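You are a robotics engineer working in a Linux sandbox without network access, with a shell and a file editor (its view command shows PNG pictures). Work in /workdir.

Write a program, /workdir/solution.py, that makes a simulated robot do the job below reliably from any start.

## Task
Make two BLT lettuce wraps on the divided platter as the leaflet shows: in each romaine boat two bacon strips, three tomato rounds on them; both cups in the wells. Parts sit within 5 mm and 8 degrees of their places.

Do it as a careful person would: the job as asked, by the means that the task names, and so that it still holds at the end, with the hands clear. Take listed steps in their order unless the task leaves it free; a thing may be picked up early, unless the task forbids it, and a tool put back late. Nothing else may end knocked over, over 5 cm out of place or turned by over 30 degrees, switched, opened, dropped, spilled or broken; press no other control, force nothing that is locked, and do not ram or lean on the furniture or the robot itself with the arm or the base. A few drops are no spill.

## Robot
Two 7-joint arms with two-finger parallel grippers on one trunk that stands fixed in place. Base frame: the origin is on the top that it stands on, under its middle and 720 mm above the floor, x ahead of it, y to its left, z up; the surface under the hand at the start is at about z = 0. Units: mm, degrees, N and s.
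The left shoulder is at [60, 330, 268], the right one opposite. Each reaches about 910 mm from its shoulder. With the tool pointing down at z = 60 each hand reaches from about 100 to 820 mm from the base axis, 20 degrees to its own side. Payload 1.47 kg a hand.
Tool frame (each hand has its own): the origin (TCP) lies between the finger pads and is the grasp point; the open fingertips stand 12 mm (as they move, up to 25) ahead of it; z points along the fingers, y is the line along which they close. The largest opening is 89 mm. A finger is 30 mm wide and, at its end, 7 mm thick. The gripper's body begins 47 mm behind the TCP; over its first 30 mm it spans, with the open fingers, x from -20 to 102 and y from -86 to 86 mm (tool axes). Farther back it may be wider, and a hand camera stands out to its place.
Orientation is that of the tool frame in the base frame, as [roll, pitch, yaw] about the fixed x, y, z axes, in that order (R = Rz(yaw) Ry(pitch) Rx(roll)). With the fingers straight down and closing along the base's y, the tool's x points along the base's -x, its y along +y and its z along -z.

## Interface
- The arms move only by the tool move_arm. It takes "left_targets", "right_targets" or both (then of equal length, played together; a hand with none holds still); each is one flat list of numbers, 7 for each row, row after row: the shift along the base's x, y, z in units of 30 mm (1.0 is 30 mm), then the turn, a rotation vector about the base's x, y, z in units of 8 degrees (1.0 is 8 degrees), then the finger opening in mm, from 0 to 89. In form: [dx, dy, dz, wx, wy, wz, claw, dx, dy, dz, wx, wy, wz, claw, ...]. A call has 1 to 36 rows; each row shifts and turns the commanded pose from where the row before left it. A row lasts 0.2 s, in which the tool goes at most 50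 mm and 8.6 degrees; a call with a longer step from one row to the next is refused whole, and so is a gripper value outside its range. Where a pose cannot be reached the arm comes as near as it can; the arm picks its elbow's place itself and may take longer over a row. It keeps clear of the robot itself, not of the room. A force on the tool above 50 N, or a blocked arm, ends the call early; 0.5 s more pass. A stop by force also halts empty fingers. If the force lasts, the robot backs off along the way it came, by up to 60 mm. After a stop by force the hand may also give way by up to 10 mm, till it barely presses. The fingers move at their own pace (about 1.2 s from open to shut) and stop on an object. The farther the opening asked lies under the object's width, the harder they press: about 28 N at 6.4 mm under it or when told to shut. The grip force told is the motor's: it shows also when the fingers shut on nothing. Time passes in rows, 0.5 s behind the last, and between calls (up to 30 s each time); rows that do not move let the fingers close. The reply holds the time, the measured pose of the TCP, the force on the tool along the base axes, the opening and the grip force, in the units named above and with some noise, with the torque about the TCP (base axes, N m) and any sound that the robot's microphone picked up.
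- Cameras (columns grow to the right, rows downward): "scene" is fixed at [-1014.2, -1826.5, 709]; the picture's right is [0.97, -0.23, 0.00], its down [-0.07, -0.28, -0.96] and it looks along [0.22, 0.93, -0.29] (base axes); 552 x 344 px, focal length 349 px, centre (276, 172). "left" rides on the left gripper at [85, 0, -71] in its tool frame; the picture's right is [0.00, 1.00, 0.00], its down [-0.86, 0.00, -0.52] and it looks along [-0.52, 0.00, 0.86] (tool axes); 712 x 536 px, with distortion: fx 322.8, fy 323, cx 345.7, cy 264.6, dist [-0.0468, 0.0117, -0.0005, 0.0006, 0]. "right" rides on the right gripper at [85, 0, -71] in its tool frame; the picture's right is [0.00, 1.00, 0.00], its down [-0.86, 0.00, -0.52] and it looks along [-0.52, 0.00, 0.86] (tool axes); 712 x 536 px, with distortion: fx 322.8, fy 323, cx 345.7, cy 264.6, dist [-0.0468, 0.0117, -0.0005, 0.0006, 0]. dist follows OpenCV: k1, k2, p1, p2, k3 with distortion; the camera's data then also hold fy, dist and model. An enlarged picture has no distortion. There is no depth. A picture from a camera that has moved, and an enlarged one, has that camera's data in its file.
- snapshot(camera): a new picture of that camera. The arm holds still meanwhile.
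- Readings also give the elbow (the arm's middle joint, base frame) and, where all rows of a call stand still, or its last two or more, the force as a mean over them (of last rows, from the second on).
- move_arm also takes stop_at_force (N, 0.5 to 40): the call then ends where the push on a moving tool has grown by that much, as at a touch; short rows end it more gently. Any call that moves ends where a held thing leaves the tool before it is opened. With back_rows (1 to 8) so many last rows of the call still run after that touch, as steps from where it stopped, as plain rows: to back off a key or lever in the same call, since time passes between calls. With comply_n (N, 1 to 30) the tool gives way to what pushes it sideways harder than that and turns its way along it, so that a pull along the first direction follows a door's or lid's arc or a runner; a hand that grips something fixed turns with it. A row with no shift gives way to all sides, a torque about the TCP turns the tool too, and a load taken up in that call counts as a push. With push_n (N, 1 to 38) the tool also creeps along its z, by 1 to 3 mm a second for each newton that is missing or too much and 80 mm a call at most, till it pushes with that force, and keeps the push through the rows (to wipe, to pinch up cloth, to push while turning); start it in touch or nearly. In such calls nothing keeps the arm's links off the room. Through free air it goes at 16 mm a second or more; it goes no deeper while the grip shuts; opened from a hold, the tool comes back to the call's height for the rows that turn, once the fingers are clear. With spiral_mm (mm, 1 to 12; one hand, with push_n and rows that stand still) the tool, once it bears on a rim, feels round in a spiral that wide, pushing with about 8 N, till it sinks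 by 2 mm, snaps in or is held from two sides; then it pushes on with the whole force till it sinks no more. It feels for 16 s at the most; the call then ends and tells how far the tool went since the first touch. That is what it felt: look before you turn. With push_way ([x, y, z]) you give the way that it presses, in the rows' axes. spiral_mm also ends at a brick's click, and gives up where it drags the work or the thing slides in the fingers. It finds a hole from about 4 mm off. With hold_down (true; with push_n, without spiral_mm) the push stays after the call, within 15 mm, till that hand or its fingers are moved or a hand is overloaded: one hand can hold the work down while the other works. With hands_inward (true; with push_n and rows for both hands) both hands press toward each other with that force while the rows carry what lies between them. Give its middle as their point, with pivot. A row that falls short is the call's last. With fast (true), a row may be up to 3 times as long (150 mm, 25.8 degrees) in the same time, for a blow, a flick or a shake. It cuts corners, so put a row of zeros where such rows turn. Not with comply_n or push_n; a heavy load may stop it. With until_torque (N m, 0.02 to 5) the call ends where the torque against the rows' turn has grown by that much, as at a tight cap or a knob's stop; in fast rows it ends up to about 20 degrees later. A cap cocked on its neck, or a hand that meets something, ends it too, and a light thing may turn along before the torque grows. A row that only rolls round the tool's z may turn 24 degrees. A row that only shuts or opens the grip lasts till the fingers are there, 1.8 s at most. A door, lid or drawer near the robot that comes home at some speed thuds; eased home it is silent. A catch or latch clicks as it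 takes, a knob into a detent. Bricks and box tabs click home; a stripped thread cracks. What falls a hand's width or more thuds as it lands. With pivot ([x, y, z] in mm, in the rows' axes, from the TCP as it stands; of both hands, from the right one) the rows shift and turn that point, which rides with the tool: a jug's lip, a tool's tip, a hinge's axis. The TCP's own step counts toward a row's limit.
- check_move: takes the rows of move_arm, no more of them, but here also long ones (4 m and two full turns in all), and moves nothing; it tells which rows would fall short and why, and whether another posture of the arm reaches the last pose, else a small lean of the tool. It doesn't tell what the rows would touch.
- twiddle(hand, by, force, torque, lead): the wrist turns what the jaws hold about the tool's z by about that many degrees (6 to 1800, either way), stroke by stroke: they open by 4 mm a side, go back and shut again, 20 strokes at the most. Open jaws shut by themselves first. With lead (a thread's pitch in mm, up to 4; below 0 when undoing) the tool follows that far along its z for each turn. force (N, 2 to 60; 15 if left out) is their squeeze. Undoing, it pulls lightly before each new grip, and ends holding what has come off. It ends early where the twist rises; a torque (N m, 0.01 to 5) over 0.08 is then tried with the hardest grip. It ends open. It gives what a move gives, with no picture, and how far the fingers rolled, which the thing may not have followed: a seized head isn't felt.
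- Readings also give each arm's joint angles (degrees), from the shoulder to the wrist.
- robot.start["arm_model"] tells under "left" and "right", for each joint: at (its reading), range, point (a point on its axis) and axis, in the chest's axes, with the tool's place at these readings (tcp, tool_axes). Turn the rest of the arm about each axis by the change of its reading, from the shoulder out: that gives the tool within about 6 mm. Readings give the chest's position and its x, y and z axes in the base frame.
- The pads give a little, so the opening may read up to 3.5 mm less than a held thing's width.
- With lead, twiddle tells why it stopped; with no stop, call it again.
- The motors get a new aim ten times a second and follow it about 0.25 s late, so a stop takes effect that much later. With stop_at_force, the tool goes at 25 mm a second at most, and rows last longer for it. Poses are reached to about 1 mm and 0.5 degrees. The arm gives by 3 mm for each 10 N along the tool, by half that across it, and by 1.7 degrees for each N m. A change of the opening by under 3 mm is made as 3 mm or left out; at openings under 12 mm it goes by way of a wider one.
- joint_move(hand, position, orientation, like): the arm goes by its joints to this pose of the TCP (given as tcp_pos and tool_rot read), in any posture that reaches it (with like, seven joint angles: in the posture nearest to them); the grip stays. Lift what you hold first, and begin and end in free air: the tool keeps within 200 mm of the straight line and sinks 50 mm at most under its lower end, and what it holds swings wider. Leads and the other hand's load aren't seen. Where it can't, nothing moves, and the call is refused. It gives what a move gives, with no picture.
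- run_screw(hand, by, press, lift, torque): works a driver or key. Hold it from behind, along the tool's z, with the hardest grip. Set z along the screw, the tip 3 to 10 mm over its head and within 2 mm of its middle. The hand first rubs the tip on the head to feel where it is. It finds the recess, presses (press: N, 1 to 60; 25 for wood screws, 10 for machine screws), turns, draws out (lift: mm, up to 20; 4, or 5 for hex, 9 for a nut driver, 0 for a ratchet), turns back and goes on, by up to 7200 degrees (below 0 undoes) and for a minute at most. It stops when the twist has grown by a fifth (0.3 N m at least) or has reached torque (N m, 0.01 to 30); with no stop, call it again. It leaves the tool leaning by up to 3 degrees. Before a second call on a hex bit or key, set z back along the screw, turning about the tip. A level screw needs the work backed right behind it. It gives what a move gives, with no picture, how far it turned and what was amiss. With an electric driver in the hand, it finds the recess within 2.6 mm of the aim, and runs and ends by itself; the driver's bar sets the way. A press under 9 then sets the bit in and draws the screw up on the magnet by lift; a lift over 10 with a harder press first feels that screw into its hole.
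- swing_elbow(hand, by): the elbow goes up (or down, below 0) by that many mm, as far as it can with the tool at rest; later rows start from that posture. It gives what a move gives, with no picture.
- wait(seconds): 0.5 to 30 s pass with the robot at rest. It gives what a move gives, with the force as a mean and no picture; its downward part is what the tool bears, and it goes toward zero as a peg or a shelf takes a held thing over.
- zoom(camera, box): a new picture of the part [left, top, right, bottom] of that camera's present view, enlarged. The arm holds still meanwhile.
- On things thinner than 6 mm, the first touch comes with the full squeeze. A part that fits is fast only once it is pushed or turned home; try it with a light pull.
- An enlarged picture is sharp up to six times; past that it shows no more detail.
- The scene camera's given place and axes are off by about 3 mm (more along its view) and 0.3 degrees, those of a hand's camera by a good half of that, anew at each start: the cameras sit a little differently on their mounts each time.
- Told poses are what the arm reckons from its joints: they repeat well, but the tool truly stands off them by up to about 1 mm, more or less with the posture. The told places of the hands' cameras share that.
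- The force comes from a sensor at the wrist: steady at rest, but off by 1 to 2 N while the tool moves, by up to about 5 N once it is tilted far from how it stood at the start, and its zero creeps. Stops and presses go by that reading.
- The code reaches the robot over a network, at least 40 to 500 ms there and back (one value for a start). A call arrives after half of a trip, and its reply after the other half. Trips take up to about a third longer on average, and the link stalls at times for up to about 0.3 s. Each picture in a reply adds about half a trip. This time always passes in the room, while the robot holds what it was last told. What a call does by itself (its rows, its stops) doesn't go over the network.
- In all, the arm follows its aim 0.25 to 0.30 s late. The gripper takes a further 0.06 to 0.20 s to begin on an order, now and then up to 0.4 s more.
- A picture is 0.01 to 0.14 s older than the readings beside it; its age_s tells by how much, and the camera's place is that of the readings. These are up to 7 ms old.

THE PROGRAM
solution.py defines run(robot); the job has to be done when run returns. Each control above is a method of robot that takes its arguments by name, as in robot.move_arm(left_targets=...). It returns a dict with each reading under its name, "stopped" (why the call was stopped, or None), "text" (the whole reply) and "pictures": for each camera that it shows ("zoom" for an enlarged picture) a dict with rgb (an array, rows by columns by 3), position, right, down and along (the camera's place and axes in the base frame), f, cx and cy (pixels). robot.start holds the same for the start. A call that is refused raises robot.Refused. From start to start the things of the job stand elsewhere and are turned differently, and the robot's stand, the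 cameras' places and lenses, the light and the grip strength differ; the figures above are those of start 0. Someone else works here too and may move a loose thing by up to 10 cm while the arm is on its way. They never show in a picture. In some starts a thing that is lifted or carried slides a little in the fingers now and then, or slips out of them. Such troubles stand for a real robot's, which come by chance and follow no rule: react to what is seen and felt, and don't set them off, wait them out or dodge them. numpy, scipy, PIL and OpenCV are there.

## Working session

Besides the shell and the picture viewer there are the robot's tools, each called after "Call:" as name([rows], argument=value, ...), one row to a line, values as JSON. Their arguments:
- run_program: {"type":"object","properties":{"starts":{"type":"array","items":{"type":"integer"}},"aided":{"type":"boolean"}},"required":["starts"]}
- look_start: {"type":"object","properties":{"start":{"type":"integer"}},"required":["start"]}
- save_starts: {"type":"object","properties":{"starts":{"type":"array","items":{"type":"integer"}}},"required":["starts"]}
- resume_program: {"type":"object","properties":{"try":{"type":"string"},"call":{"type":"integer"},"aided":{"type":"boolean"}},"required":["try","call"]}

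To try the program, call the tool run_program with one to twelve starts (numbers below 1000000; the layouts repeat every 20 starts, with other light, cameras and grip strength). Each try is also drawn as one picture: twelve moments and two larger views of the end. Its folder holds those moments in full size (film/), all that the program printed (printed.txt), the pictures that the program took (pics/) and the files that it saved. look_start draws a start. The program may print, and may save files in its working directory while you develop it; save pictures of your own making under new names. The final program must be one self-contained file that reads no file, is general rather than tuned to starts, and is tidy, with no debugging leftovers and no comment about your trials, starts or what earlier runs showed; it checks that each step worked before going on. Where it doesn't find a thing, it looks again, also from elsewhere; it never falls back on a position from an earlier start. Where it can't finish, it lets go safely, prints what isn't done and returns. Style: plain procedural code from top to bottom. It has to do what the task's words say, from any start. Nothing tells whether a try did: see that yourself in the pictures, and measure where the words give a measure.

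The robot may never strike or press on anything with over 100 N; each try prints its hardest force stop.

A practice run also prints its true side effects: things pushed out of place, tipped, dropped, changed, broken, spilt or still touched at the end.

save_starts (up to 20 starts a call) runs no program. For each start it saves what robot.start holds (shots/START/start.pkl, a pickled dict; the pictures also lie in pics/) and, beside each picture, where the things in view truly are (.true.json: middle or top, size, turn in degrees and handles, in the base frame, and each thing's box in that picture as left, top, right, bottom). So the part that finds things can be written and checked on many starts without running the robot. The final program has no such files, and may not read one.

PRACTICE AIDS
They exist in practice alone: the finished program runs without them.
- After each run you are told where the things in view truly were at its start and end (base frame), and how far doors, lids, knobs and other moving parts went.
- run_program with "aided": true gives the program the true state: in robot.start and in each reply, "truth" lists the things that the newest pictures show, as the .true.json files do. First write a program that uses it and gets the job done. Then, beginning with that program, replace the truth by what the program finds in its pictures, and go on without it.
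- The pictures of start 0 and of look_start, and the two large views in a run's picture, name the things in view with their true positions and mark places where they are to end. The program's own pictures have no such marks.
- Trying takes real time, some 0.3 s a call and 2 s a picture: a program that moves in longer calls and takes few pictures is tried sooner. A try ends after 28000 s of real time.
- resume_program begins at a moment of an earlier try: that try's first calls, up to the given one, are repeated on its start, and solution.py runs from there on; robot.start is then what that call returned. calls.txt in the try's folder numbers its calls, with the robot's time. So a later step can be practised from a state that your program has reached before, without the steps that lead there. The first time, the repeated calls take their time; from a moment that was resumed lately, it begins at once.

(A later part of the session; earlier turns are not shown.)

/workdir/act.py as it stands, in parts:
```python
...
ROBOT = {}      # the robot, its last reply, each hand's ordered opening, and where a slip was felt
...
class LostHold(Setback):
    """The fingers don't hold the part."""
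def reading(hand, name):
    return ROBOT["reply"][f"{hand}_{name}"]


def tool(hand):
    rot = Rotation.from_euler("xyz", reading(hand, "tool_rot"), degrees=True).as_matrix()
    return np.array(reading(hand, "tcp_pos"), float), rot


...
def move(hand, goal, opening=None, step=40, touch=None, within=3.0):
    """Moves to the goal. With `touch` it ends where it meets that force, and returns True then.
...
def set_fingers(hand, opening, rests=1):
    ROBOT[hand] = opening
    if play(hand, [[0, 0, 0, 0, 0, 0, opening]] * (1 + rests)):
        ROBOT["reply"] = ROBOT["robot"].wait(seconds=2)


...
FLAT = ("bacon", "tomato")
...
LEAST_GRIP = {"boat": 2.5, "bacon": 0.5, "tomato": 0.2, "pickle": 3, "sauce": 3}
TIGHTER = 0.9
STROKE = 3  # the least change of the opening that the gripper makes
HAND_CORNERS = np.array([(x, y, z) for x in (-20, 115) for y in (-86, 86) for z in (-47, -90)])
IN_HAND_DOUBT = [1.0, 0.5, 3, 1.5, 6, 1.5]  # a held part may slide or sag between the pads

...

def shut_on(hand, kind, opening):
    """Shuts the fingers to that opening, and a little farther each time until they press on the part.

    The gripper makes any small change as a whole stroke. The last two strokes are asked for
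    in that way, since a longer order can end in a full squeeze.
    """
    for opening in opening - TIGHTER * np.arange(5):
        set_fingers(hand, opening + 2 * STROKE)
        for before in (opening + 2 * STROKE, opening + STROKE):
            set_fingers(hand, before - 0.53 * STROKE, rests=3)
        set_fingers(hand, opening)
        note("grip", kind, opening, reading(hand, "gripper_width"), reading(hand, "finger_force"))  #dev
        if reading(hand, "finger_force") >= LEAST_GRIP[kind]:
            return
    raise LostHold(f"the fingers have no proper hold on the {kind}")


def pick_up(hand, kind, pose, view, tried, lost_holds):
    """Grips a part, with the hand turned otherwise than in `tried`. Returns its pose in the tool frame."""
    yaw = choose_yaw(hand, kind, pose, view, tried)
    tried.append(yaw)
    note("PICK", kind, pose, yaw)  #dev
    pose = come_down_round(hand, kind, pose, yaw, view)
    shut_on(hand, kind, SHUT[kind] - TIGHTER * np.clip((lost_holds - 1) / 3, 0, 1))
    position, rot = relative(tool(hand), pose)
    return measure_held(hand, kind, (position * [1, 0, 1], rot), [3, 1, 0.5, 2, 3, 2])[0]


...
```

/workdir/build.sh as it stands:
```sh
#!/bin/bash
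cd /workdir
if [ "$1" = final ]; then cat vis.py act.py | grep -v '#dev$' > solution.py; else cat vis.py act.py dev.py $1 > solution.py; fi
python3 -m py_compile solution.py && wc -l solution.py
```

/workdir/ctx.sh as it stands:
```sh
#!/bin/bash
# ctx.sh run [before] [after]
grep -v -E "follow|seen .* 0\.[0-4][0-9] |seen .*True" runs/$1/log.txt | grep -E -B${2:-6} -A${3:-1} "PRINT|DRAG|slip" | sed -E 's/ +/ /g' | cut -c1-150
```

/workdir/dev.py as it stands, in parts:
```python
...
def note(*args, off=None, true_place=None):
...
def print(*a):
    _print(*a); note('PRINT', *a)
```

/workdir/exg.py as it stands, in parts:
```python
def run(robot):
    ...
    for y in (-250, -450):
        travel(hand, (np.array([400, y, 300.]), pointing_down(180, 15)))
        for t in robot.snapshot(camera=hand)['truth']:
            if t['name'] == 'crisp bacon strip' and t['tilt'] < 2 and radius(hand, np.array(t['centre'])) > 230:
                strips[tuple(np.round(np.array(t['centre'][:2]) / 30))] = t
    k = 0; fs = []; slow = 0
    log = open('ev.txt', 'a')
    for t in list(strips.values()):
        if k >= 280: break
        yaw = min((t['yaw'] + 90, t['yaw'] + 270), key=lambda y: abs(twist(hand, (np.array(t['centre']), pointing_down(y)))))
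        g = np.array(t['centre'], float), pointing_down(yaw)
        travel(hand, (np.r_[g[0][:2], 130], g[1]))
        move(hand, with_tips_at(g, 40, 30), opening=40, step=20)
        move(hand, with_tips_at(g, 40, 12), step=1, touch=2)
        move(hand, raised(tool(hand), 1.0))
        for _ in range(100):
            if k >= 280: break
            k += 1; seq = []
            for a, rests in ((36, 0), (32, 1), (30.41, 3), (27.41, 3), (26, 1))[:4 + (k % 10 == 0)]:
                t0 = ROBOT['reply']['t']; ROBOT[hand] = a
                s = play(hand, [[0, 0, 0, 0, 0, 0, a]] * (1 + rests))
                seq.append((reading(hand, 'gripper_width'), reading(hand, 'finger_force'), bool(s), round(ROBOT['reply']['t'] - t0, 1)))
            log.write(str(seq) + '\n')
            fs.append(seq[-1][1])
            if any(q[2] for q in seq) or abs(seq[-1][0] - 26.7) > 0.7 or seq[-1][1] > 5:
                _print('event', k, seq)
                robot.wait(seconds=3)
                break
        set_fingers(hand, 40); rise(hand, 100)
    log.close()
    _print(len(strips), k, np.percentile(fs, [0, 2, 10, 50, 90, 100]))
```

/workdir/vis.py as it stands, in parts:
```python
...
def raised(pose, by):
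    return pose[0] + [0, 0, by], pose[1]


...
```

Call:
run_program(starts=[211,32,203,26,46,215], aided=true)

```text
start 211: the program ran to its end; ended at 419 s after 244 calls; force stops 0; side effects: none; picture: runs/042_start211/film.png
truly, at the start (base frame, mm): romaine boat middle [320.0, 414.0, 20.0], turned -96.0 degrees; crisp bacon strip middle [377.0, -295.0, 18.0], turned 0.0 degrees; crisp bacon strip middle [439.0, -295.0, 18.0], turned 0.0 degrees; roma tomato round middle [307.0, -239.0, 12.0], turned 76.0 degrees; roma tomato round middle [288.0, -302.0, 12.0], turned -95.0 degrees; roma tomato round middle [288.0, -405.0, 12.0], turned -92.0 degrees; romaine boat middle [352.0, 235.0, 21.0], turned -88.0 degrees; crisp bacon strip middle [377.0, -435.0, 18.0], turned 0.0 degrees; crisp bacon strip middle [439.0, -435.0, 18.0], turned 0.0 degrees; roma tomato round middle [317.0, -473.0, 12.0], turned -90.0 degrees; roma tomato round middle [214.0, -299.0, 11.0], turned -16.0 degrees; roma tomato round middle [206.0, -411.0, 9.0], turned -1.0 degrees; pickle cup middle [221.0, 166.0, 25.0], turned -88.0 degrees; green prep board middle [319.0, 262.0, 4.0], turned -88.0 degrees; divided platter middle [335.0, -50.0, 7.0], turned -90.0 degrees; lettuce wrap leaflet middle [606.0, 42.0, 133.0], turned -87.0 degrees
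truly, at the end (base frame, mm): romaine boat middle [320.0, 414.0, 20.0], turned -96.0 degrees; crisp bacon strip middle [377.0, -295.0, 18.0], turned 0.0 degrees; crisp bacon strip middle [438.0, -295.0, 18.0], turned 0.0 degrees; roma tomato round middle [307.0, -239.0, 12.0], turned 76.0 degrees; roma tomato round middle [288.0, -302.0, 12.0], turned -95.0 degrees; roma tomato round middle [288.0, -405.0, 12.0], turned -92.0 degrees; romaine boat middle [352.0, 235.0, 21.0], turned -88.0 degrees; crisp bacon strip middle [377.0, -435.0, 18.0], turned 0.0 degrees; crisp bacon strip middle [439.0, -435.0, 18.0], turned 0.0 degrees; roma tomato round middle [317.0, -473.0, 12.0], turned -90.0 degrees; roma tomato round middle [211.0, -299.0, 10.0], turned -15.0 degrees; roma tomato round middle [202.0, -411.0, 9.0], turned -1.0 degrees; special sauce cup middle [216.0, 291.0, 25.0], turned -88.0 degrees; pickle cup middle [221.0, 166.0, 25.0], turned -88.0 degrees; bacon rack board middle [345.0, -365.0, 8.0], turned -90.0 degrees; green prep board middle [319.0, 262.0, 4.0], turned -88.0 degrees
event 10 [(35.9, 0.0, False, 1.3), (31.9, 0.1, False, 1.4), (31.9, 0.0, False, 1.7), (27.3, 0.1, False, 1.8), (23.9, 9.7, False, 1.5)]
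event 47 [(36.3, 0.1, False, 1.5), (32.3, 0.1, False, 1.5), (29.2, 0.1, False, 1.7), (27.5, 0.2, False, 2.2)]
event 48 [(35.7, 0.1, False, 1.5), (31.5, 0.1, False, 1.3), (31.5, 0.1, False, 1.6), (27.5, 0.2, False, 1.9)]
event 50 [(35.9, 0.1, False, 1.3), (31.9, 0.1, False, 1.3), (31.9, 0.0, False, 1.6), (26.9, 0.4, False, 1.9), (26.5, 1.3, True, 2.1)]
4 50 [0.   0.   0.   0.1  0.21 9.7 ]

start 32: the program ran to its end; ended at 175 s after 93 calls; force stops 0; side effects: blt bacon0 broken; picture: runs/042_start32/film.png
truly, at the start (base frame, mm): romaine boat middle [397.0, 374.0, 21.0], turned 92.0 degrees; crisp bacon strip middle [385.0, -331.0, 18.0], turned -9.0 degrees; crisp bacon strip middle [446.0, -341.0, 18.0], turned -9.0 degrees; roma tomato round middle [328.0, -265.0, 12.0], turned 3.0 degrees; roma tomato round middle [320.0, -355.0, 12.0], turned -99.0 degrees; roma tomato round middle [304.0, -478.0, 12.0], turned 146.0 degrees; romaine boat middle [441.0, 264.0, 21.0], turned -89.0 degrees; crisp bacon strip middle [362.0, -469.0, 18.0], turned -9.0 degrees; crisp bacon strip middle [423.0, -479.0, 18.0], turned -9.0 degrees; roma tomato round middle [227.0, -443.0, 12.0], turned -143.0 degrees; roma tomato round middle [259.0, -308.0, 12.0], turned -99.0 degrees; roma tomato round middle [247.0, -379.0, 12.0], turned -99.0 degrees; special sauce cup middle [248.0, 298.0, 25.0], turned -90.0 degrees; pickle cup middle [248.0, 173.0, 25.0], turned -90.0 degrees; green prep board middle [350.0, 265.0, 4.0], turned -90.0 degrees; divided platter middle [335.0, -50.0, 7.0], turned -90.0 degrees
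truly, at the end (base frame, mm): romaine boat middle [397.0, 374.0, 21.0], turned 92.0 degrees; crisp bacon strip middle [386.0, -331.0, 18.0], turned -9.0 degrees; crisp bacon strip middle [446.0, -341.0, 18.0], turned -9.0 degrees; roma tomato round middle [328.0, -265.0, 12.0], turned 3.0 degrees; roma tomato round middle [320.0, -355.0, 12.0], turned -99.0 degrees; roma tomato round middle [304.0, -478.0, 12.0], turned 146.0 degrees; romaine boat middle [441.0, 264.0, 21.0], turned -89.0 degrees; crisp bacon strip middle [362.0, -469.0, 18.0], turned -9.0 degrees; crisp bacon strip middle [423.0, -479.0, 18.0], turned -9.0 degrees; roma tomato round middle [227.0, -443.0, 12.0], turned -143.0 degrees; roma tomato round middle [259.0, -308.0, 12.0], turned -99.0 degrees; roma tomato round middle [247.0, -379.0, 12.0], turned -99.0 degrees; special sauce cup middle [248.0, 298.0, 25.0], turned -90.0 degrees; pickle cup middle [248.0, 173.0, 25.0], turned -90.0 degrees; bacon rack board middle [342.0, -395.0, 8.0], turned -99.0 degrees; folded t-shirt middle [314.0, -788.0, 10.0], turned -91.0 degrees
event 10 [(36.0, 0.0, False, 1.4), (32.0, 0.1, False, 1.3), (32.0, 0.1, False, 1.7), (26.8, 0.1, False, 2.2), (22.8, 18.1, True, 1.5)]
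event 12 [(35.5, 0.1, False, 1.3), (31.5, 0.1, False, 1.8), (31.5, 0.0, False, 1.6), (27.5, 0.0, False, 1.9)]
event 13 [(35.5, 0.0, False, 1.6), (31.5, 0.0, False, 1.3), (31.5, 0.1, False, 1.7), (27.5, 0.1, False, 1.9)]
event 14 [(35.5, 0.0, False, 1.6), (31.5, 0.1, False, 1.3), (31.5, 0.1, False, 1.6), (27.5, 0.0, False, 1.8)]
4 14 [ 0.    0.    0.    0.1   0.59 18.1 ]

start 203: the program ran to its end; ended at 149 s after 71 calls; force stops 0; side effects: none; picture: runs/042_start203/film.png
truly, at the start (base frame, mm): romaine boat middle [360.0, 418.0, 19.0], turned 74.0 degrees; crisp bacon strip middle [377.0, -295.0, 18.0], turned 0.0 degrees; crisp bacon strip middle [439.0, -295.0, 18.0], turned 0.0 degrees; roma tomato round middle [319.0, -271.0, 12.0], turned 171.0 degrees; roma tomato round middle [248.0, -317.0, 12.0], turned 71.0 degrees; roma tomato round middle [317.0, -401.0, 12.0], turned -90.0 degrees; romaine boat middle [384.0, 235.0, 21.0], turned -90.0 degrees; crisp bacon strip middle [377.0, -435.0, 18.0], turned 0.0 degrees; crisp bacon strip middle [439.0, -435.0, 18.0], turned 0.0 degrees; roma tomato round middle [317.0, -473.0, 12.0], turned -90.0 degrees; roma tomato round middle [241.0, -452.0, 12.0], turned -41.0 degrees; special sauce cup middle [251.0, 297.0, 25.0], turned -90.0 degrees; pickle cup middle [224.0, 176.0, 25.0], turned 149.0 degrees; lettuce wrap leaflet middle [605.0, -50.0, 133.0], turned -90.0 degrees; divided platter middle [335.0, -50.0, 7.0], turned -90.0 degrees; bacon rack board middle [345.0, -365.0, 8.0], turned -90.0 degrees
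truly, at the end (base frame, mm): romaine boat middle [360.0, 418.0, 19.0], turned 74.0 degrees; crisp bacon strip middle [377.0, -295.0, 18.0], turned 0.0 degrees; crisp bacon strip middle [439.0, -295.0, 18.0], turned 0.0 degrees; roma tomato round middle [319.0, -271.0, 12.0], turned 171.0 degrees; roma tomato round middle [248.0, -317.0, 12.0], turned 71.0 degrees; roma tomato round middle [317.0, -401.0, 12.0], turned -90.0 degrees; romaine boat middle [384.0, 235.0, 21.0], turned -90.0 degrees; crisp bacon strip middle [377.0, -435.0, 18.0], turned 0.0 degrees; crisp bacon strip middle [439.0, -435.0, 18.0], turned 0.0 degrees; roma tomato round middle [317.0, -473.0, 12.0], turned -90.0 degrees; roma tomato round middle [219.0, -239.0, 12.0], turned 159.0 degrees; roma tomato round middle [241.0, -452.0, 12.0], turned -41.0 degrees; special sauce cup middle [251.0, 297.0, 25.0], turned -90.0 degrees; pickle cup middle [224.0, 176.0, 25.0], turned 149.0 degrees; bacon rack board middle [345.0, -365.0, 8.0], turned -90.0 degrees; green prep board middle [353.0, 263.0, 4.0], turned -90.0 degrees
event 2 [(35.6, 0.0, False, 1.4), (31.7, 0.1, False, 1.3), (31.7, 0.0, False, 1.8), (27.6, 0.0, False, 2.0)]
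event 4 [(35.9, 0.1, False, 1.4), (32.0, 0.1, False, 1.4), (32.0, 0.0, False, 1.7), (28.1, 0.0, False, 2.0)]
event 6 [(35.6, 0.1, False, 1.4), (31.7, 0.0, False, 1.9), (31.7, 0.0, False, 1.7), (27.6, 0.1, False, 1.9)]
event 8 [(35.6, 0.1, False, 1.5), (31.7, 0.0, False, 1.4), (31.7, 0.1, False, 1.7), (27.6, 0.1, False, 2.0)]
4 8 [0.   0.   0.   0.25 1.09 1.3 ]

start 26: the program ran to its end; ended at 293 s after 200 calls; force stops 0; side effects: none; picture: runs/042_start26/film.png
truly, at the start (base frame, mm): romaine boat middle [459.0, 278.0, 21.0], turned -74.0 degrees; crisp bacon strip middle [369.0, -396.0, 18.0], turned -1.0 degrees; crisp bacon strip middle [431.0, -397.0, 18.0], turned -1.0 degrees; roma tomato round middle [310.0, -357.0, 12.0], turned -91.0 degrees; roma tomato round middle [309.0, -429.0, 12.0], turned -91.0 degrees; roma tomato round middle [308.0, -501.0, 12.0], turned -91.0 degrees; romaine boat middle [367.0, 128.0, 21.0], turned -90.0 degrees; crisp bacon strip middle [367.0, -536.0, 18.0], turned -1.0 degrees; crisp bacon strip middle [429.0, -537.0, 18.0], turned -1.0 degrees; roma tomato round middle [259.0, -569.0, 12.0], turned -56.0 degrees; roma tomato round middle [241.0, -392.0, 12.0], turned -91.0 degrees; roma tomato round middle [240.0, -464.0, 12.0], turned -91.0 degrees; special sauce cup middle [234.0, 190.0, 25.0], turned -90.0 degrees; pickle cup middle [213.0, 61.0, 25.0], turned 58.0 degrees; green prep board middle [335.0, 156.0, 4.0], turned -90.0 degrees; lettuce wrap leaflet middle [604.0, -198.0, 133.0], turned -88.0 degrees
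truly, at the end (base frame, mm): romaine boat middle [459.0, 278.0, 21.0], turned -74.0 degrees; crisp bacon strip middle [369.0, -396.0, 18.0], turned -1.0 degrees; crisp bacon strip middle [431.0, -397.0, 18.0], turned -1.0 degrees; roma tomato round middle [310.0, -357.0, 12.0], turned -91.0 degrees; roma tomato round middle [309.0, -429.0, 12.0], turned -91.0 degrees; roma tomato round middle [308.0, -501.0, 12.0], turned -91.0 degrees; romaine boat middle [367.0, 128.0, 21.0], turned -90.0 degrees; crisp bacon strip middle [368.0, -536.0, 18.0], turned -1.0 degrees; crisp bacon strip middle [429.0, -536.0, 18.0], turned -1.0 degrees; roma tomato round middle [259.0, -569.0, 12.0], turned -56.0 degrees; roma tomato round middle [241.0, -392.0, 12.0], turned -91.0 degrees; roma tomato round middle [240.0, -464.0, 12.0], turned -91.0 degrees; special sauce cup middle [234.0, 190.0, 25.0], turned -90.0 degrees; pickle cup middle [213.0, 61.0, 25.0], turned 58.0 degrees; bacon rack board middle [336.0, -465.0, 8.0], turned -91.0 degrees; lettuce wrap leaflet middle [604.0, -198.0, 133.0], turned -88.0 degrees
event 4 [(35.5, 0.1, False, 1.3), (31.7, 0.3, False, 1.0), (31.7, 0.1, False, 1.4), (27.5, 0.0, False, 1.6)]
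event 20 [(36.0, 0.0, False, 1.0), (32.0, 0.0, False, 1.2), (32.0, 0.2, False, 1.5), (27.2, 0.0, False, 1.6), (24.0, 9.9, False, 1.2)]
event 28 [(36.0, 0.0, False, 1.0), (32.0, 0.0, False, 1.0), (32.0, 0.2, False, 1.5), (28.0, 0.0, False, 1.6)]
event 40 [(35.5, 0.0, False, 1.2), (31.7, 0.0, False, 1.1), (31.7, 0.0, False, 1.4), (27.5, 0.1, False, 1.6), (27.5, 0.0, False, 1.0)]
4 40 [0.   0.   0.   0.1  0.71 9.9 ]

start 46: the program ran to its end; ended at 216 s after 142 calls; force stops 0; side effects: blt bacon1 broken; picture: runs/042_start46/film.png
truly, at the start (base frame, mm): romaine boat middle [459.0, 278.0, 21.0], turned -74.0 degrees; crisp bacon strip middle [369.0, -396.0, 18.0], turned -1.0 degrees; crisp bacon strip middle [431.0, -397.0, 18.0], turned -1.0 degrees; roma tomato round middle [310.0, -357.0, 12.0], turned -91.0 degrees; roma tomato round middle [309.0, -429.0, 12.0], turned -91.0 degrees; roma tomato round middle [308.0, -501.0, 12.0], turned -91.0 degrees; romaine boat middle [367.0, 128.0, 21.0], turned -90.0 degrees; crisp bacon strip middle [367.0, -536.0, 18.0], turned -1.0 degrees; crisp bacon strip middle [429.0, -537.0, 18.0], turned -1.0 degrees; roma tomato round middle [260.0, -569.0, 12.0], turned -56.0 degrees; roma tomato round middle [241.0, -392.0, 12.0], turned -91.0 degrees; roma tomato round middle [240.0, -463.0, 12.0], turned -91.0 degrees; pickle cup middle [213.0, 61.0, 25.0], turned 58.0 degrees; lettuce wrap leaflet middle [604.0, -198.0, 133.0], turned -88.0 degrees; divided platter middle [335.0, -150.0, 7.0], turned -90.0 degrees; bacon rack board middle [336.0, -465.0, 8.0], turned -91.0 degrees
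truly, at the end (base frame, mm): romaine boat middle [459.0, 278.0, 21.0], turned -74.0 degrees; crisp bacon strip middle [369.0, -396.0, 18.0], turned -1.0 degrees; crisp bacon strip middle [431.0, -397.0, 18.0], turned -1.0 degrees; roma tomato round middle [310.0, -357.0, 12.0], turned -91.0 degrees; roma tomato round middle [309.0, -429.0, 12.0], turned -91.0 degrees; roma tomato round middle [308.0, -501.0, 12.0], turned -91.0 degrees; romaine boat middle [367.0, 128.0, 21.0], turned -90.0 degrees; crisp bacon strip middle [368.0, -536.0, 18.0], turned -1.0 degrees; crisp bacon strip middle [429.0, -537.0, 18.0], turned -1.0 degrees; roma tomato round middle [260.0, -569.0, 12.0], turned -56.0 degrees; roma tomato round middle [241.0, -392.0, 12.0], turned -91.0 degrees; roma tomato round middle [240.0, -463.0, 12.0], turned -91.0 degrees; special sauce cup middle [234.0, 190.0, 25.0], turned -90.0 degrees; pickle cup middle [213.0, 61.0, 25.0], turned 58.0 degrees; bacon rack board middle [336.0, -465.0, 8.0], turned -91.0 degrees; lettuce wrap leaflet middle [604.0, -198.0, 133.0], turned -88.0 degrees
event 9 [(35.6, 0.1, False, 1.3), (31.6, 0.1, False, 1.0), (31.6, 0.0, False, 1.4), (27.6, 0.1, False, 1.6)]
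event 20 [(36.0, 0.0, False, 1.0), (32.0, 0.1, False, 1.1), (32.0, 0.1, False, 1.4), (26.8, 0.1, False, 1.6), (33.5, 1.7, True, 1.6)]
event 25 [(35.6, 0.0, False, 1.0), (31.6, 0.1, False, 1.2), (31.6, 0.0, False, 1.4), (27.6, 0.1, False, 1.6)]
event 26 [(35.6, 0.0, False, 1.4), (31.6, 0.1, False, 1.0), (31.6, 0.1, False, 1.4), (27.6, 0.0, False, 1.7)]
4 26 [0.  0.  0.  0.1 0.7 1.7]

start 215: the program ran to its end; ended at 852 s after 487 calls; force stops 0; side effects: none; picture: runs/042_start215/film.png
truly, at the start (base frame, mm): romaine boat middle [382.0, 459.0, 21.0], turned -90.0 degrees; crisp bacon strip middle [373.0, -195.0, 18.0], turned -2.0 degrees; crisp bacon strip middle [435.0, -197.0, 18.0], turned -2.0 degrees; roma tomato round middle [238.0, -361.0, 12.0], turned 150.0 degrees; roma tomato round middle [230.0, -133.0, 12.0], turned -4.0 degrees; roma tomato round middle [309.0, -299.0, 12.0], turned -92.0 degrees; romaine boat middle [382.0, 337.0, 21.0], turned -90.0 degrees; crisp bacon strip middle [368.0, -335.0, 18.0], turned -2.0 degrees; crisp bacon strip middle [430.0, -337.0, 18.0], turned -2.0 degrees; roma tomato round middle [307.0, -371.0, 12.0], turned -92.0 degrees; roma tomato round middle [246.0, -188.0, 12.0], turned -92.0 degrees; roma tomato round middle [203.0, -281.0, 10.0], turned 136.0 degrees; green prep board middle [350.0, 365.0, 4.0], turned -90.0 degrees; lettuce wrap leaflet middle [605.0, 50.0, 133.0], turned -90.0 degrees; divided platter middle [335.0, 50.0, 7.0], turned -90.0 degrees; bacon rack board middle [339.0, -264.0, 8.0], turned -92.0 degrees
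truly, at the end (base frame, mm): romaine boat middle [382.0, 459.0, 21.0], turned -90.0 degrees; crisp bacon strip middle [374.0, -195.0, 18.0], turned -2.0 degrees; crisp bacon strip middle [435.0, -197.0, 18.0], turned -2.0 degrees; roma tomato round middle [238.0, -361.0, 12.0], turned 150.0 degrees; roma tomato round middle [230.0, -133.0, 12.0], turned -4.0 degrees; roma tomato round middle [309.0, -299.0, 12.0], turned -92.0 degrees; romaine boat middle [382.0, 337.0, 21.0], turned -90.0 degrees; crisp bacon strip middle [368.0, -335.0, 18.0], turned -2.0 degrees; crisp bacon strip middle [430.0, -337.0, 18.0], turned -2.0 degrees; roma tomato round middle [307.0, -371.0, 12.0], turned -92.0 degrees; roma tomato round middle [246.0, -188.0, 12.0], turned -92.0 degrees; roma tomato round middle [196.0, -280.0, 9.0], turned 137.0 degrees; bacon rack board middle [339.0, -264.0, 8.0], turned -92.0 degrees; green prep board middle [350.0, 365.0, 4.0], turned -90.0 degrees; folded t-shirt middle [314.0, -688.0, 10.0], turned -91.0 degrees; folded t-shirt middle [311.0, -692.0, 31.0], turned -89.0 degrees
event 2 [(35.6, 0.1, False, 1.6), (31.6, 0.0, False, 1.4), (31.6, 0.0, False, 1.8), (27.6, 0.1, False, 1.9)]
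event 10 [(36.0, 0.1, False, 1.4), (31.9, 0.2, False, 1.6), (31.9, 0.2, False, 1.8), (26.7, 0.1, False, 2.0), (26.4, 5.5, False, 1.6)]
event 18 [(36.0, 0.2, False, 1.6), (31.9, 0.2, False, 1.6), (31.9, 0.1, False, 1.8), (25.7, 10.4, False, 1.9)]
event 110 [(36.0, 0.1, False, 1.6), (31.9, 0.0, False, 1.6), (31.9, 0.2, False, 1.8), (26.7, 0.1, False, 2.0), (26.4, 5.2, False, 1.9)]
4 110 [ 0.   0.   0.   0.1  0.2 10.4]
```

```bash
cd /workdir; python3 - <<'E'
import numpy as np, collections, glob, ast
for f in sorted(glob.glob('runs/040_*/ev.txt')):
    d=np.loadtxt(f); d=d[d[:,1]==27]
    print(f[5:18])
    for m in range(4):
        e=d[d[:,0]==m]
        out=[]
        for p in sorted(set(np.round(e[:,2],1))):
            g=e[np.abs(e[:,2]-p)<0.05]
            if len(g)>=4: out.append('%.1f:n%d f%.1f..%.1f..%.1f'%(p,len(g),*np.percentile(g[:,5],[5,50,95])))
        print('  m',m,' '.join(out), 'slow', int((e[:,7]>np.median(e[:,7])+0.35).sum()))
E
grep -E "\), \(.*\), \(.*\), \(.*\), \(" runs/042_start215/ev.txt | sed -E 's/, False//g' | head -12
```

```text
040_start203/
  m 0 29.6:n118 f2.0..2.5..3.1 slow 0
  m 1 29.6:n118 f2.2..2.7..3.3 slow 0
  m 2 29.6:n120 f0.4..1.1..1.5 slow 0
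  m 3 35.6:n13 f1.6..2.2..2.6 35.9:n107 f1.5..2.0..2.4 slow 1
040_start211/
  m 0 29.6:n110 f1.7..2.1..2.6 slow 0
  m 1 29.6:n109 f1.7..2.2..2.6 slow 0
  m 2 29.6:n109 f0.2..0.7..1.3 slow 0
  m 3 35.9:n109 f1.2..1.6..2.0 slow 2
040_start215/
  m 0 29.4:n119 f1.8..2.2..2.6 slow 0
  m 1 29.4:n120 f1.8..2.3..2.7 slow 0
  m 2 29.4:n119 f0.3..0.8..1.3 slow 0
  m 3 36.0:n119 f1.3..1.7..2.2 slow 0
040_start26/e
  m 0 29.6:n119 f2.0..2.5..2.9 slow 0
  m 1 29.6:n120 f2.1..2.8..3.3 slow 0
  m 2 29.6:n120 f0.6..0.9..1.4 slow 0
  m 3 35.5:n10 f2.1..2.2..2.6 36.0:n110 f1.6..2.0..2.5 slow 1
040_start32/e
  m 0 29.5:n82 f2.0..2.5..3.0 slow 0
  m 1 29.5:n82 f2.2..2.7..3.2 slow 0
  m 2 29.5:n84 f0.4..0.9..1.5 slow 0
  m 3 35.5:n12 f1.7..2.1..2.4 36.0:n72 f1.5..1.9..2.3 slow 2
040_start46/e
  m 0 29.6:n119 f1.9..2.5..3.0 slow 0
  m 1 29.6:n120 f2.2..2.7..3.2 slow 0
  m 2 29.6:n119 f0.4..1.0..1.5 slow 1
  m 3 35.6:n11 f1.8..2.1..2.4 36.0:n107 f1.4..1.9..2.5 slow 0
[(36.0, 0.1, 1.4), (31.9, 0.2, 1.6), (31.9, 0.2, 1.8), (26.7, 0.1, 2.0), (26.4, 5.5, 1.6)]
[(36.0, 0.0, 1.4), (31.9, 0.0, 1.6), (31.9, 0.1, 1.8), (27.3, 0.0, 2.0), (27.3, 0.0, 1.4)]
[(36.0, 0.1, 1.6), (31.9, 0.1, 1.6), (31.9, 0.0, 1.8), (27.3, 0.1, 2.0), (27.3, 0.1, 1.4)]
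[(36.0, 0.1, 1.3), (31.9, 0.1, 1.4), (31.9, 0.0, 1.8), (26.7, 0.0, 2.0), (26.7, 0.1, 1.4)]
[(36.0, 0.0, 1.6), (31.9, 0.1, 1.6), (31.9, 0.0, 1.8), (26.7, 0.1, 2.0), (26.7, 0.0, 1.3)]
[(36.0, 0.0, 1.4), (31.9, 0.1, 1.3), (31.9, 0.1, 1.8), (26.7, 0.0, 2.1), (26.7, 0.1, 1.4)]
[(36.0, 0.0, 1.6), (31.9, 0.0, 1.5), (31.9, 0.0, 1.8), (27.3, 0.1, 2.0), (27.3, 0.2, 1.4)]
[(36.0, 0.1, 1.6), (31.9, 0.0, 1.6), (31.9, 0.1, 1.7), (27.3, 0.1, 2.0), (27.3, 0.2, 1.4)]
[(36.0, 0.1, 1.4), (31.9, 0.1, 1.4), (31.9, 0.0, 1.8), (26.7, 0.0, 2.0), (26.7, 0.2, 1.4)]
[(36.0, 0.0, 1.6), (31.9, 0.0, 1.4), (31.9, 0.0, 1.8), (26.7, 0.0, 1.9), (26.7, 0.0, 1.4)]
[(36.0, 0.1, 1.6), (31.9, 0.0, 1.6), (31.9, 0.2, 1.8), (26.7, 0.1, 2.0), (26.4, 5.2, 1.9)]
```

```bash
cd /workdir
python3 - <<'E'
s=open('/workdir/act.py').read()
a=s.index('def shut_on'); b=s.index('def pick_up')
s=s[:a]+'''def shut_on(hand, kind, opening):
    """Shuts the fingers to that opening, and a little farther each time until they press on the part.

    The gripper makes a small change as one whole stroke. The last two strokes are asked for
    in that way, because on a longer order the fingers may overshoot and crush the food.
    """
    for opening in opening - TIGHTER * np.arange(5):
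        set_fingers(hand, opening + 2 * STROKE)
        for reached in (opening + STROKE, opening):
            set_fingers(hand, reached + 0.3 * STROKE, rests=3)
        note("grip", kind, opening, reading(hand, "gripper_width"), reading(hand, "finger_force"))  #dev
        if reading(hand, "finger_force") >= LEAST_GRIP[kind]:
            return
    raise LostHold(f"the fingers have no proper hold on the {kind}")


'''+s[b:]
open('/workdir/act.py','w').write(s)
s=open('/workdir/exg.py').read()
s=s.replace("k >= 280","k >= 360").replace("range(100)","range(130)")
s=s.replace("((36, 0), (32, 1), (30.41, 3), (27.41, 3), (26, 1))[:4 + (k % 10 == 0)]","((36, 0), (32, 1), (29.9, 3), (26.9, 3))")
s=s.replace("            log.write(str(seq)","""            if k % 10 == 0:
                g0 = tool(hand)
                move(hand, raised(g0, 6), step=2); seq.append((reading(hand, 'gripper_width'), reading(hand, 'finger_force'), bool(ROBOT['slip'] is not None), 0))
                move(hand, g0 if k == 10 or k % 130 == 10 else home, step=2)
            if k % 130 == 1 or _ == 0: home = tool(hand)
            log.write(str(seq)""")
s=s.replace("g0 if k == 10 or k % 130 == 10 else home","home").replace("if k % 130 == 1 or _ == 0","if _ == 0")
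s=s.replace("            k += 1; seq = []","            k += 1; seq = []\n            if _ == 0: home = tool(hand)").replace("            if _ == 0: home = tool(hand)\n            log","            log")
s=s.replace("or seq[-1][1] > 5:","or not 0.3 < seq[-1][1] < 5:")
open('/workdir/exg.py','w').write(s)
E
./build.sh exg.py; sed -n 20,45p exg.py
```

```text
1230 solution.py
        move(hand, with_tips_at(g, 40, 30), opening=40, step=20)
        move(hand, with_tips_at(g, 40, 12), step=1, touch=2)
        move(hand, raised(tool(hand), 1.0))
        for _ in range(130):
            if k >= 360: break
            k += 1; seq = []
            if _ == 0: home = tool(hand)
            for a, rests in ((36, 0), (32, 1), (29.9, 3), (26.9, 3)):
                t0 = ROBOT['reply']['t']; ROBOT[hand] = a
                s = play(hand, [[0, 0, 0, 0, 0, 0, a]] * (1 + rests))
                seq.append((reading(hand, 'gripper_width'), reading(hand, 'finger_force'), bool(s), round(ROBOT['reply']['t'] - t0, 1)))
            if k % 10 == 0:
                g0 = tool(hand)
                move(hand, raised(g0, 6), step=2); seq.append((reading(hand, 'gripper_width'), reading(hand, 'finger_force'), bool(ROBOT['slip'] is not None), 0))
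                move(hand, home, step=2)
            log.write(str(seq) + '\n')
            fs.append(seq[-1][1])
            if any(q[2] for q in seq) or abs(seq[-1][0] - 26.7) > 0.7 or not 0.3 < seq[-1][1] < 5:
                _print('event', k, seq)
                robot.wait(seconds=3)
                break
        set_fingers(hand, 40); rise(hand, 100)
    log.close()
    _print(len(strips), k, np.percentile(fs, [0, 2, 10, 50, 90, 100]))
```

Call:
run_program(starts=[211,32,203,46], aided=true)

```text
start 211: the program ran to its end; ended at 334 s after 197 calls; force stops 0; side effects: none; picture: runs/043_start211/film.png
truly, at the start (base frame, mm): romaine boat middle [320.0, 414.0, 20.0], turned -96.0 degrees; crisp bacon strip middle [377.0, -295.0, 18.0], turned 0.0 degrees; crisp bacon strip middle [439.0, -295.0, 18.0], turned 0.0 degrees; roma tomato round middle [307.0, -239.0, 12.0], turned 76.0 degrees; roma tomato round middle [288.0, -302.0, 12.0], turned -95.0 degrees; roma tomato round middle [288.0, -405.0, 12.0], turned -92.0 degrees; romaine boat middle [352.0, 235.0, 21.0], turned -88.0 degrees; crisp bacon strip middle [377.0, -435.0, 18.0], turned 0.0 degrees; crisp bacon strip middle [439.0, -435.0, 18.0], turned 0.0 degrees; roma tomato round middle [317.0, -473.0, 12.0], turned -90.0 degrees; roma tomato round middle [214.0, -299.0, 11.0], turned -16.0 degrees; roma tomato round middle [206.0, -411.0, 9.0], turned -1.0 degrees; pickle cup middle [221.0, 166.0, 25.0], turned -88.0 degrees; green prep board middle [319.0, 262.0, 4.0], turned -88.0 degrees; divided platter middle [335.0, -50.0, 7.0], turned -90.0 degrees; lettuce wrap leaflet middle [606.0, 42.0, 133.0], turned -87.0 degrees
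truly, at the end (base frame, mm): romaine boat middle [320.0, 414.0, 20.0], turned -96.0 degrees; crisp bacon strip middle [377.0, -295.0, 18.0], turned 0.0 degrees; crisp bacon strip middle [439.0, -295.0, 18.0], turned 0.0 degrees; roma tomato round middle [307.0, -239.0, 12.0], turned 76.0 degrees; roma tomato round middle [288.0, -302.0, 12.0], turned -95.0 degrees; roma tomato round middle [288.0, -405.0, 12.0], turned -92.0 degrees; romaine boat middle [352.0, 235.0, 21.0], turned -88.0 degrees; crisp bacon strip middle [377.0, -435.0, 18.0], turned 0.0 degrees; crisp bacon strip middle [439.0, -435.0, 18.0], turned 0.0 degrees; roma tomato round middle [317.0, -473.0, 12.0], turned -90.0 degrees; roma tomato round middle [211.0, -299.0, 10.0], turned -14.0 degrees; roma tomato round middle [202.0, -411.0, 9.0], turned -1.0 degrees; special sauce cup middle [216.0, 291.0, 25.0], turned -88.0 degrees; pickle cup middle [221.0, 166.0, 25.0], turned -88.0 degrees; bacon rack board middle [345.0, -365.0, 8.0], turned -90.0 degrees; green prep board middle [319.0, 262.0, 4.0], turned -88.0 degrees
event 10 [(35.7, 0.0, False, 1.5), (31.5, 0.2, False, 1.3), (31.5, 0.0, False, 1.6), (26.9, 0.6, False, 1.9), (26.9, 0.3, False, 0)]
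event 19 [(35.9, 0.1, False, 1.4), (31.9, 0.0, False, 1.2), (28.8, 0.0, False, 1.7), (25.6, 9.6, False, 1.8)]
event 35 [(35.7, 0.1, False, 1.5), (31.5, 0.1, False, 1.3), (31.5, 0.0, False, 1.7), (26.9, 0.1, False, 1.9)]
event 38 [(35.7, 0.0, False, 1.5), (31.5, 0.1, False, 1.2), (31.5, 0.0, False, 1.6), (26.9, 0.2, False, 1.9)]
4 38 [0.1   0.174 0.5   1.35  2.1   9.6  ]

start 32: the program ran to its end; ended at 801 s after 506 calls; force stops 0; side effects: none; picture: runs/043_start32/film.png
truly, at the start (base frame, mm): romaine boat middle [397.0, 374.0, 21.0], turned 92.0 degrees; crisp bacon strip middle [385.0, -331.0, 18.0], turned -9.0 degrees; crisp bacon strip middle [446.0, -341.0, 18.0], turned -9.0 degrees; roma tomato round middle [328.0, -265.0, 12.0], turned 3.0 degrees; roma tomato round middle [320.0, -355.0, 12.0], turned -99.0 degrees; roma tomato round middle [304.0, -478.0, 12.0], turned 146.0 degrees; romaine boat middle [441.0, 264.0, 21.0], turned -89.0 degrees; crisp bacon strip middle [362.0, -469.0, 18.0], turned -9.0 degrees; crisp bacon strip middle [423.0, -479.0, 18.0], turned -9.0 degrees; roma tomato round middle [227.0, -443.0, 12.0], turned -143.0 degrees; roma tomato round middle [259.0, -308.0, 12.0], turned -99.0 degrees; roma tomato round middle [247.0, -379.0, 12.0], turned -99.0 degrees; special sauce cup middle [248.0, 298.0, 25.0], turned -90.0 degrees; pickle cup middle [248.0, 173.0, 25.0], turned -90.0 degrees; green prep board middle [350.0, 265.0, 4.0], turned -90.0 degrees; divided platter middle [335.0, -50.0, 7.0], turned -90.0 degrees
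truly, at the end (base frame, mm): romaine boat middle [397.0, 374.0, 21.0], turned 92.0 degrees; crisp bacon strip middle [385.0, -331.0, 18.0], turned -9.0 degrees; crisp bacon strip middle [446.0, -341.0, 18.0], turned -9.0 degrees; roma tomato round middle [328.0, -265.0, 12.0], turned 3.0 degrees; roma tomato round middle [320.0, -355.0, 12.0], turned -99.0 degrees; roma tomato round middle [304.0, -478.0, 12.0], turned 146.0 degrees; romaine boat middle [441.0, 264.0, 21.0], turned -89.0 degrees; crisp bacon strip middle [363.0, -469.0, 18.0], turned -9.0 degrees; crisp bacon strip middle [423.0, -479.0, 18.0], turned -9.0 degrees; roma tomato round middle [227.0, -443.0, 12.0], turned -143.0 degrees; roma tomato round middle [259.0, -308.0, 12.0], turned -99.0 degrees; roma tomato round middle [247.0, -379.0, 12.0], turned -99.0 degrees; special sauce cup middle [248.0, 298.0, 25.0], turned -90.0 degrees; pickle cup middle [248.0, 173.0, 25.0], turned -90.0 degrees; bacon rack board middle [342.0, -395.0, 8.0], turned -99.0 degrees; folded t-shirt middle [314.0, -788.0, 10.0], turned -91.0 degrees
event 88 [(35.5, 0.1, False, 1.5), (31.5, 0.0, False, 1.4), (31.5, 0.1, False, 1.6), (26.8, 0.1, False, 1.9)]
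event 99 [(35.5, 0.0, False, 1.4), (31.5, 0.0, False, 1.2), (31.5, 0.2, False, 1.7), (26.8, 0.3, False, 1.8)]
event 101 [(35.5, 0.0, False, 1.7), (31.5, 0.0, False, 2.1), (29.5, 0.1, False, 1.9), (26.8, 0.7, True, 1.9)]
event 112 [(35.5, 0.0, False, 1.4), (31.5, 0.0, False, 1.3), (31.5, 0.0, False, 1.6), (26.8, 0.3, False, 1.8)]
4 112 [0.1   0.322 0.61  1.3   2.19  2.6  ]

start 203: the program ran to its end; ended at 1059 s after 635 calls; force stops 0; side effects: none; picture: runs/043_start203/film.png
truly, at the start (base frame, mm): romaine boat middle [360.0, 418.0, 19.0], turned 74.0 degrees; crisp bacon strip middle [377.0, -295.0, 18.0], turned 0.0 degrees; crisp bacon strip middle [439.0, -295.0, 18.0], turned 0.0 degrees; roma tomato round middle [319.0, -271.0, 12.0], turned 171.0 degrees; roma tomato round middle [248.0, -317.0, 12.0], turned 71.0 degrees; roma tomato round middle [317.0, -401.0, 12.0], turned -90.0 degrees; romaine boat middle [384.0, 235.0, 21.0], turned -90.0 degrees; crisp bacon strip middle [377.0, -435.0, 18.0], turned 0.0 degrees; crisp bacon strip middle [439.0, -435.0, 18.0], turned 0.0 degrees; roma tomato round middle [317.0, -473.0, 12.0], turned -90.0 degrees; roma tomato round middle [241.0, -452.0, 12.0], turned -41.0 degrees; special sauce cup middle [251.0, 297.0, 25.0], turned -90.0 degrees; pickle cup middle [224.0, 176.0, 25.0], turned 149.0 degrees; lettuce wrap leaflet middle [605.0, -50.0, 133.0], turned -90.0 degrees; divided platter middle [335.0, -50.0, 7.0], turned -90.0 degrees; bacon rack board middle [345.0, -365.0, 8.0], turned -90.0 degrees
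truly, at the end (base frame, mm): romaine boat middle [360.0, 418.0, 19.0], turned 74.0 degrees; crisp bacon strip middle [377.0, -295.0, 18.0], turned 0.0 degrees; crisp bacon strip middle [438.0, -294.0, 18.0], turned 0.0 degrees; roma tomato round middle [319.0, -271.0, 12.0], turned 171.0 degrees; roma tomato round middle [248.0, -317.0, 12.0], turned 71.0 degrees; roma tomato round middle [317.0, -401.0, 12.0], turned -90.0 degrees; romaine boat middle [384.0, 235.0, 21.0], turned -90.0 degrees; crisp bacon strip middle [377.0, -435.0, 18.0], turned 0.0 degrees; crisp bacon strip middle [439.0, -435.0, 18.0], turned 0.0 degrees; roma tomato round middle [317.0, -473.0, 12.0], turned -90.0 degrees; roma tomato round middle [218.0, -239.0, 12.0], turned 157.0 degrees; roma tomato round middle [241.0, -452.0, 12.0], turned -41.0 degrees; special sauce cup middle [251.0, 297.0, 25.0], turned -90.0 degrees; pickle cup middle [224.0, 176.0, 25.0], turned 149.0 degrees; bacon rack board middle [345.0, -365.0, 8.0], turned -90.0 degrees; green prep board middle [353.0, 263.0, 4.0], turned -90.0 degrees
event 3 [(35.6, 0.0, False, 1.6), (31.7, 0.1, False, 1.3), (31.7, 0.1, False, 1.8), (26.8, 0.2, False, 1.9)]
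event 26 [(35.6, 0.1, False, 1.6), (31.7, 0.1, False, 1.4), (31.7, 0.1, False, 1.7), (26.8, 0.3, False, 2.0)]
event 87 [(35.6, 0.0, False, 1.8), (31.7, 0.0, False, 1.3), (31.7, 0.1, False, 1.8), (26.8, 0.2, False, 1.9)]
event 142 [(35.9, 0.1, False, 1.3), (32.0, 0.0, False, 1.4), (28.9, 0.1, False, 1.7), (25.5, 9.5, False, 2.0)]
4 142 [0.2   0.382 0.6   1.4   2.2   9.5  ]

start 46: the program ran to its end; ended at 393 s after 282 calls; force stops 0; side effects: none; picture: runs/043_start46/film.png
truly, at the start (base frame, mm): romaine boat middle [459.0, 278.0, 21.0], turned -74.0 degrees; crisp bacon strip middle [369.0, -396.0, 18.0], turned -1.0 degrees; crisp bacon strip middle [431.0, -397.0, 18.0], turned -1.0 degrees; roma tomato round middle [310.0, -357.0, 12.0], turned -91.0 degrees; roma tomato round middle [309.0, -429.0, 12.0], turned -91.0 degrees; roma tomato round middle [308.0, -501.0, 12.0], turned -91.0 degrees; romaine boat middle [367.0, 128.0, 21.0], turned -90.0 degrees; crisp bacon strip middle [367.0, -536.0, 18.0], turned -1.0 degrees; crisp bacon strip middle [429.0, -537.0, 18.0], turned -1.0 degrees; roma tomato round middle [260.0, -569.0, 12.0], turned -56.0 degrees; roma tomato round middle [241.0, -392.0, 12.0], turned -91.0 degrees; roma tomato round middle [240.0, -463.0, 12.0], turned -91.0 degrees; pickle cup middle [213.0, 61.0, 25.0], turned 58.0 degrees; lettuce wrap leaflet middle [604.0, -198.0, 133.0], turned -88.0 degrees; divided platter middle [335.0, -150.0, 7.0], turned -90.0 degrees; bacon rack board middle [336.0, -465.0, 8.0], turned -91.0 degrees
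truly, at the end (base frame, mm): romaine boat middle [459.0, 278.0, 21.0], turned -74.0 degrees; crisp bacon strip middle [370.0, -396.0, 18.0], turned 0.0 degrees; crisp bacon strip middle [431.0, -397.0, 18.0], turned -1.0 degrees; roma tomato round middle [310.0, -357.0, 12.0], turned -91.0 degrees; roma tomato round middle [309.0, -429.0, 12.0], turned -91.0 degrees; roma tomato round middle [308.0, -501.0, 12.0], turned -91.0 degrees; romaine boat middle [367.0, 128.0, 21.0], turned -90.0 degrees; crisp bacon strip middle [368.0, -534.0, 18.0], turned -1.0 degrees; crisp bacon strip middle [430.0, -537.0, 18.0], turned -1.0 degrees; roma tomato round middle [260.0, -569.0, 12.0], turned -56.0 degrees; roma tomato round middle [241.0, -392.0, 12.0], turned -91.0 degrees; roma tomato round middle [240.0, -463.0, 12.0], turned -91.0 degrees; special sauce cup middle [234.0, 190.0, 25.0], turned -90.0 degrees; pickle cup middle [213.0, 61.0, 25.0], turned 58.0 degrees; bacon rack board middle [336.0, -465.0, 8.0], turned -91.0 degrees; lettuce wrap leaflet middle [604.0, -198.0, 133.0], turned -88.0 degrees
event 18 [(35.6, 0.0, False, 1.0), (31.6, 0.1, False, 1.0), (31.6, 0.1, False, 1.5), (26.8, 0.2, False, 1.6)]
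event 28 [(36.0, 0.2, False, 1.1), (32.0, 0.1, False, 1.0), (28.8, 0.1, False, 1.4), (28.1, 0.1, False, 2.2)]
event 53 [(35.6, 0.1, False, 1.0), (31.6, 0.0, False, 1.0), (31.6, 0.0, False, 1.5), (26.8, 0.3, False, 1.6)]
event 59 [(35.6, 0.1, False, 1.1), (31.6, 0.1, False, 1.1), (31.6, 0.0, False, 1.4), (26.8, 0.3, False, 1.6)]
4 59 [0.1   0.216 0.5   1.4   2.1   3.1  ]
```

```bash
cd /workdir
python3 - <<'E'
s=open('/workdir/act.py').read()
a=s.index('def shut_on'); b=s.index('def pick_up')
s=s[:a]+'''def shut_on(hand, kind, opening):
    """Shuts the fingers to that opening, and a little farther each time until they hold the part gently.

    The gripper makes a small change as one whole stroke. The last two strokes are asked for
    in that way, because on a longer order the fingers may overshoot and crush the food.
    """
    for opening in opening - TIGHTER * np.arange(5):
        set_fingers(hand, opening + 2 * STROKE)
        for _ in range(2):
            set_fingers(hand, reading(hand, "gripper_width") - 0.75 * STROKE, rests=3)
        note("grip", kind, opening, reading(hand, "gripper_width"), reading(hand, "finger_force"))  #dev
        if LEAST_GRIP[kind] <= reading(hand, "finger_force") < (DENTING if kind in FLAT else np.inf):
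            return
    raise LostHold(f"the fingers have no proper hold on the {kind}")


'''+s[b:]
s=s.replace("STROKE = 3  # the least change of the opening that the gripper makes\n","STROKE = 3   # the least change of the opening that the gripper makes\nDENTING = 7  # the force from which soft food keeps a dent\n")
open('/workdir/act.py','w').write(s)
s=open('/workdir/exg.py').read()
s=s.replace("((36, 0), (32, 1), (29.9, 3), (26.9, 3)):","((36, 0), (32, 1), (0, 3), (0, 3)):\n                a = a or reading(hand, 'gripper_width') - 2.25")
s=s.replace("or not 0.3 < seq[-1][1] < 5:","or seq[-1][1] > 5:")
open('/workdir/exg.py','w').write(s)
E
./ctx.sh 030_start201 4 1 | head -70
```

```text
 566.3 #94 placed tomato (44, -96, 10) [3.0 0.2 0.0] 0.00 1.22 1.00 | err [2.2 -1.1 -0.0] t0 TRUE [2.0 1.0 0.0] y-116
 568.6 #95 seen tomato [165.7 -363.6 12.1] h0 t17 1.00 False
 570.1 #95 posture right True [-4 -38 -2 146 -1 71 -5]
 576.5 #96 measured tomato [168.3 -363.8 16.0] h1 t19 0.72 | err [5.3 1.2 5.0] t20
 586.0 #96 DRAG [44.3 -14.1 -0.0 0.0 0.0 0.0] 16.61 0.00 [-0.6 0.3 0.4] [-79 31 72 153 148 -49 -137]
 593.0 #96 dragged 8.69 [-2.6 0.1 4.1]
 596.7 #97 measured tomato [208.2 -376.5 12.0] h0 t0 0.00 | err [50.2 -11.5 3.0] t16
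 596.7 #97 PRINT tomato: the tomato isn't where it was seen
 600.2 #97 posture right False [-112 31 120 126 152 -73 -143]
--
 611.5 #98 seen tomato [160.4 -359.8 12.8] h0 t16 0.99 False
 615.1 #99 seen tomato [161.0 -364.1 12.0] h1 t16 1.00 False
 617.3 #99 posture right True [-5 -42 -4 149 -3 74 -8]
 623.6 #100 measured tomato [162.5 -364.3 14.5] h1 t16 0.82 | err [4.5 0.7 5.5] t16
 632.6 #100 DRAG [49.2 -16.6 -0.0 0.0 0.0 0.0] 16.42 0.20 [-0.1 0.3 0.5] [-78 27 68 153 153 -46 -143]
 640.3 #100 dragged 8.78 [-0.6 0.7 0.2]
 643.7 #101 measured tomato [207.1 -379.6 12.0] h0 t1 0.11 | err [34.1 -8.6 0.0] t0
 643.7 #101 PRINT tomato: the tomato isn't where it was seen
 647.6 #101 posture right False [-115 32 120 126 151 -73 -142]
--
 691.7 #109 placed tomato (3, -96, 10) [2.1 -0.2 0.0] 0.00 0.87 1.00 | err [1.2 -0.1 -0.1] t0 TRUE [2.0 0.0 0.0] y50
 694.7 #110 seen tomato [174.4 -370.0 12.0] h0 t3 1.00 False
 697.0 #110 posture right True [3 -38 -7 146 -5 72 -1]
 704.6 #111 measured tomato [176.6 -370.2 15.9] h0 t6 0.83 | err [3.6 0.8 3.9] t0
 713.4 #111 DRAG [34.7 -12.1 -0.0 0.0 0.0 0.0] 16.48 0.10 [-0.6 0.4 0.6] [-76 29 66 150 152 -48 -142]
 719.1 #111 dragged 8.98 [-1.0 0.3 0.1]
 722.7 #112 measured tomato [204.1 -382.5 13.2] h0 t2 0.17 | err [23.1 -8.5 1.2] t0
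 722.7 #112 PRINT tomato: the tomato isn't where it was seen
 727.1 #112 posture right False [-115 32 120 126 151 -73 -142]
--
 742.4 #113 seen tomato [514.9 -59.0 11.9] h-0 t3 0.50 False
 745.2 #114 seen tomato [182.1 -372.6 12.0] h0 t3 1.00 False
 746.7 #114 posture right True [15 -45 -21 148 -15 76 4]
 753.5 #115 measured tomato [184.1 -373.0 16.1] h1 t6 0.85 | err [3.1 1.0 4.1] t0
 762.5 #115 DRAG [27.1 -9.4 -0.0 0.0 0.0 0.0] 16.66 0.10 [-0.5 0.2 0.5] [-75 31 66 148 150 -50 -142]
 767.1 #115 dragged 10.76 [-0.8 0.5 0.3]
 770.8 #116 measured tomato [209.7 -380.3 11.5] h-0 t3 0.14 | err [20.7 -4.3 -0.5] t0
 770.8 #116 PRINT tomato: the tomato isn't where it was seen
 774.3 #116 posture right False [-115 31 120 126 152 -73 -143]
--
 792.7 #118 seen tomato [190.0 -374.8 12.0] h0 t3 1.00 False
 792.7 #118 PICK tomato [190.0 -374.8 12.0] h0 t3 200
 794.2 #118 posture right True [15 -45 -21 148 -15 76 4]
 801.6 #119 measured tomato [189.4 -374.7 11.0] h1 t3 0.12 | err [-12.6 19.3 -1.0] t0
 801.6 #119 PRINT tomato: the tomato isn't where it was seen
 805.3 #119 posture right False [-44 -10 22 124 -176 -66 136]
```

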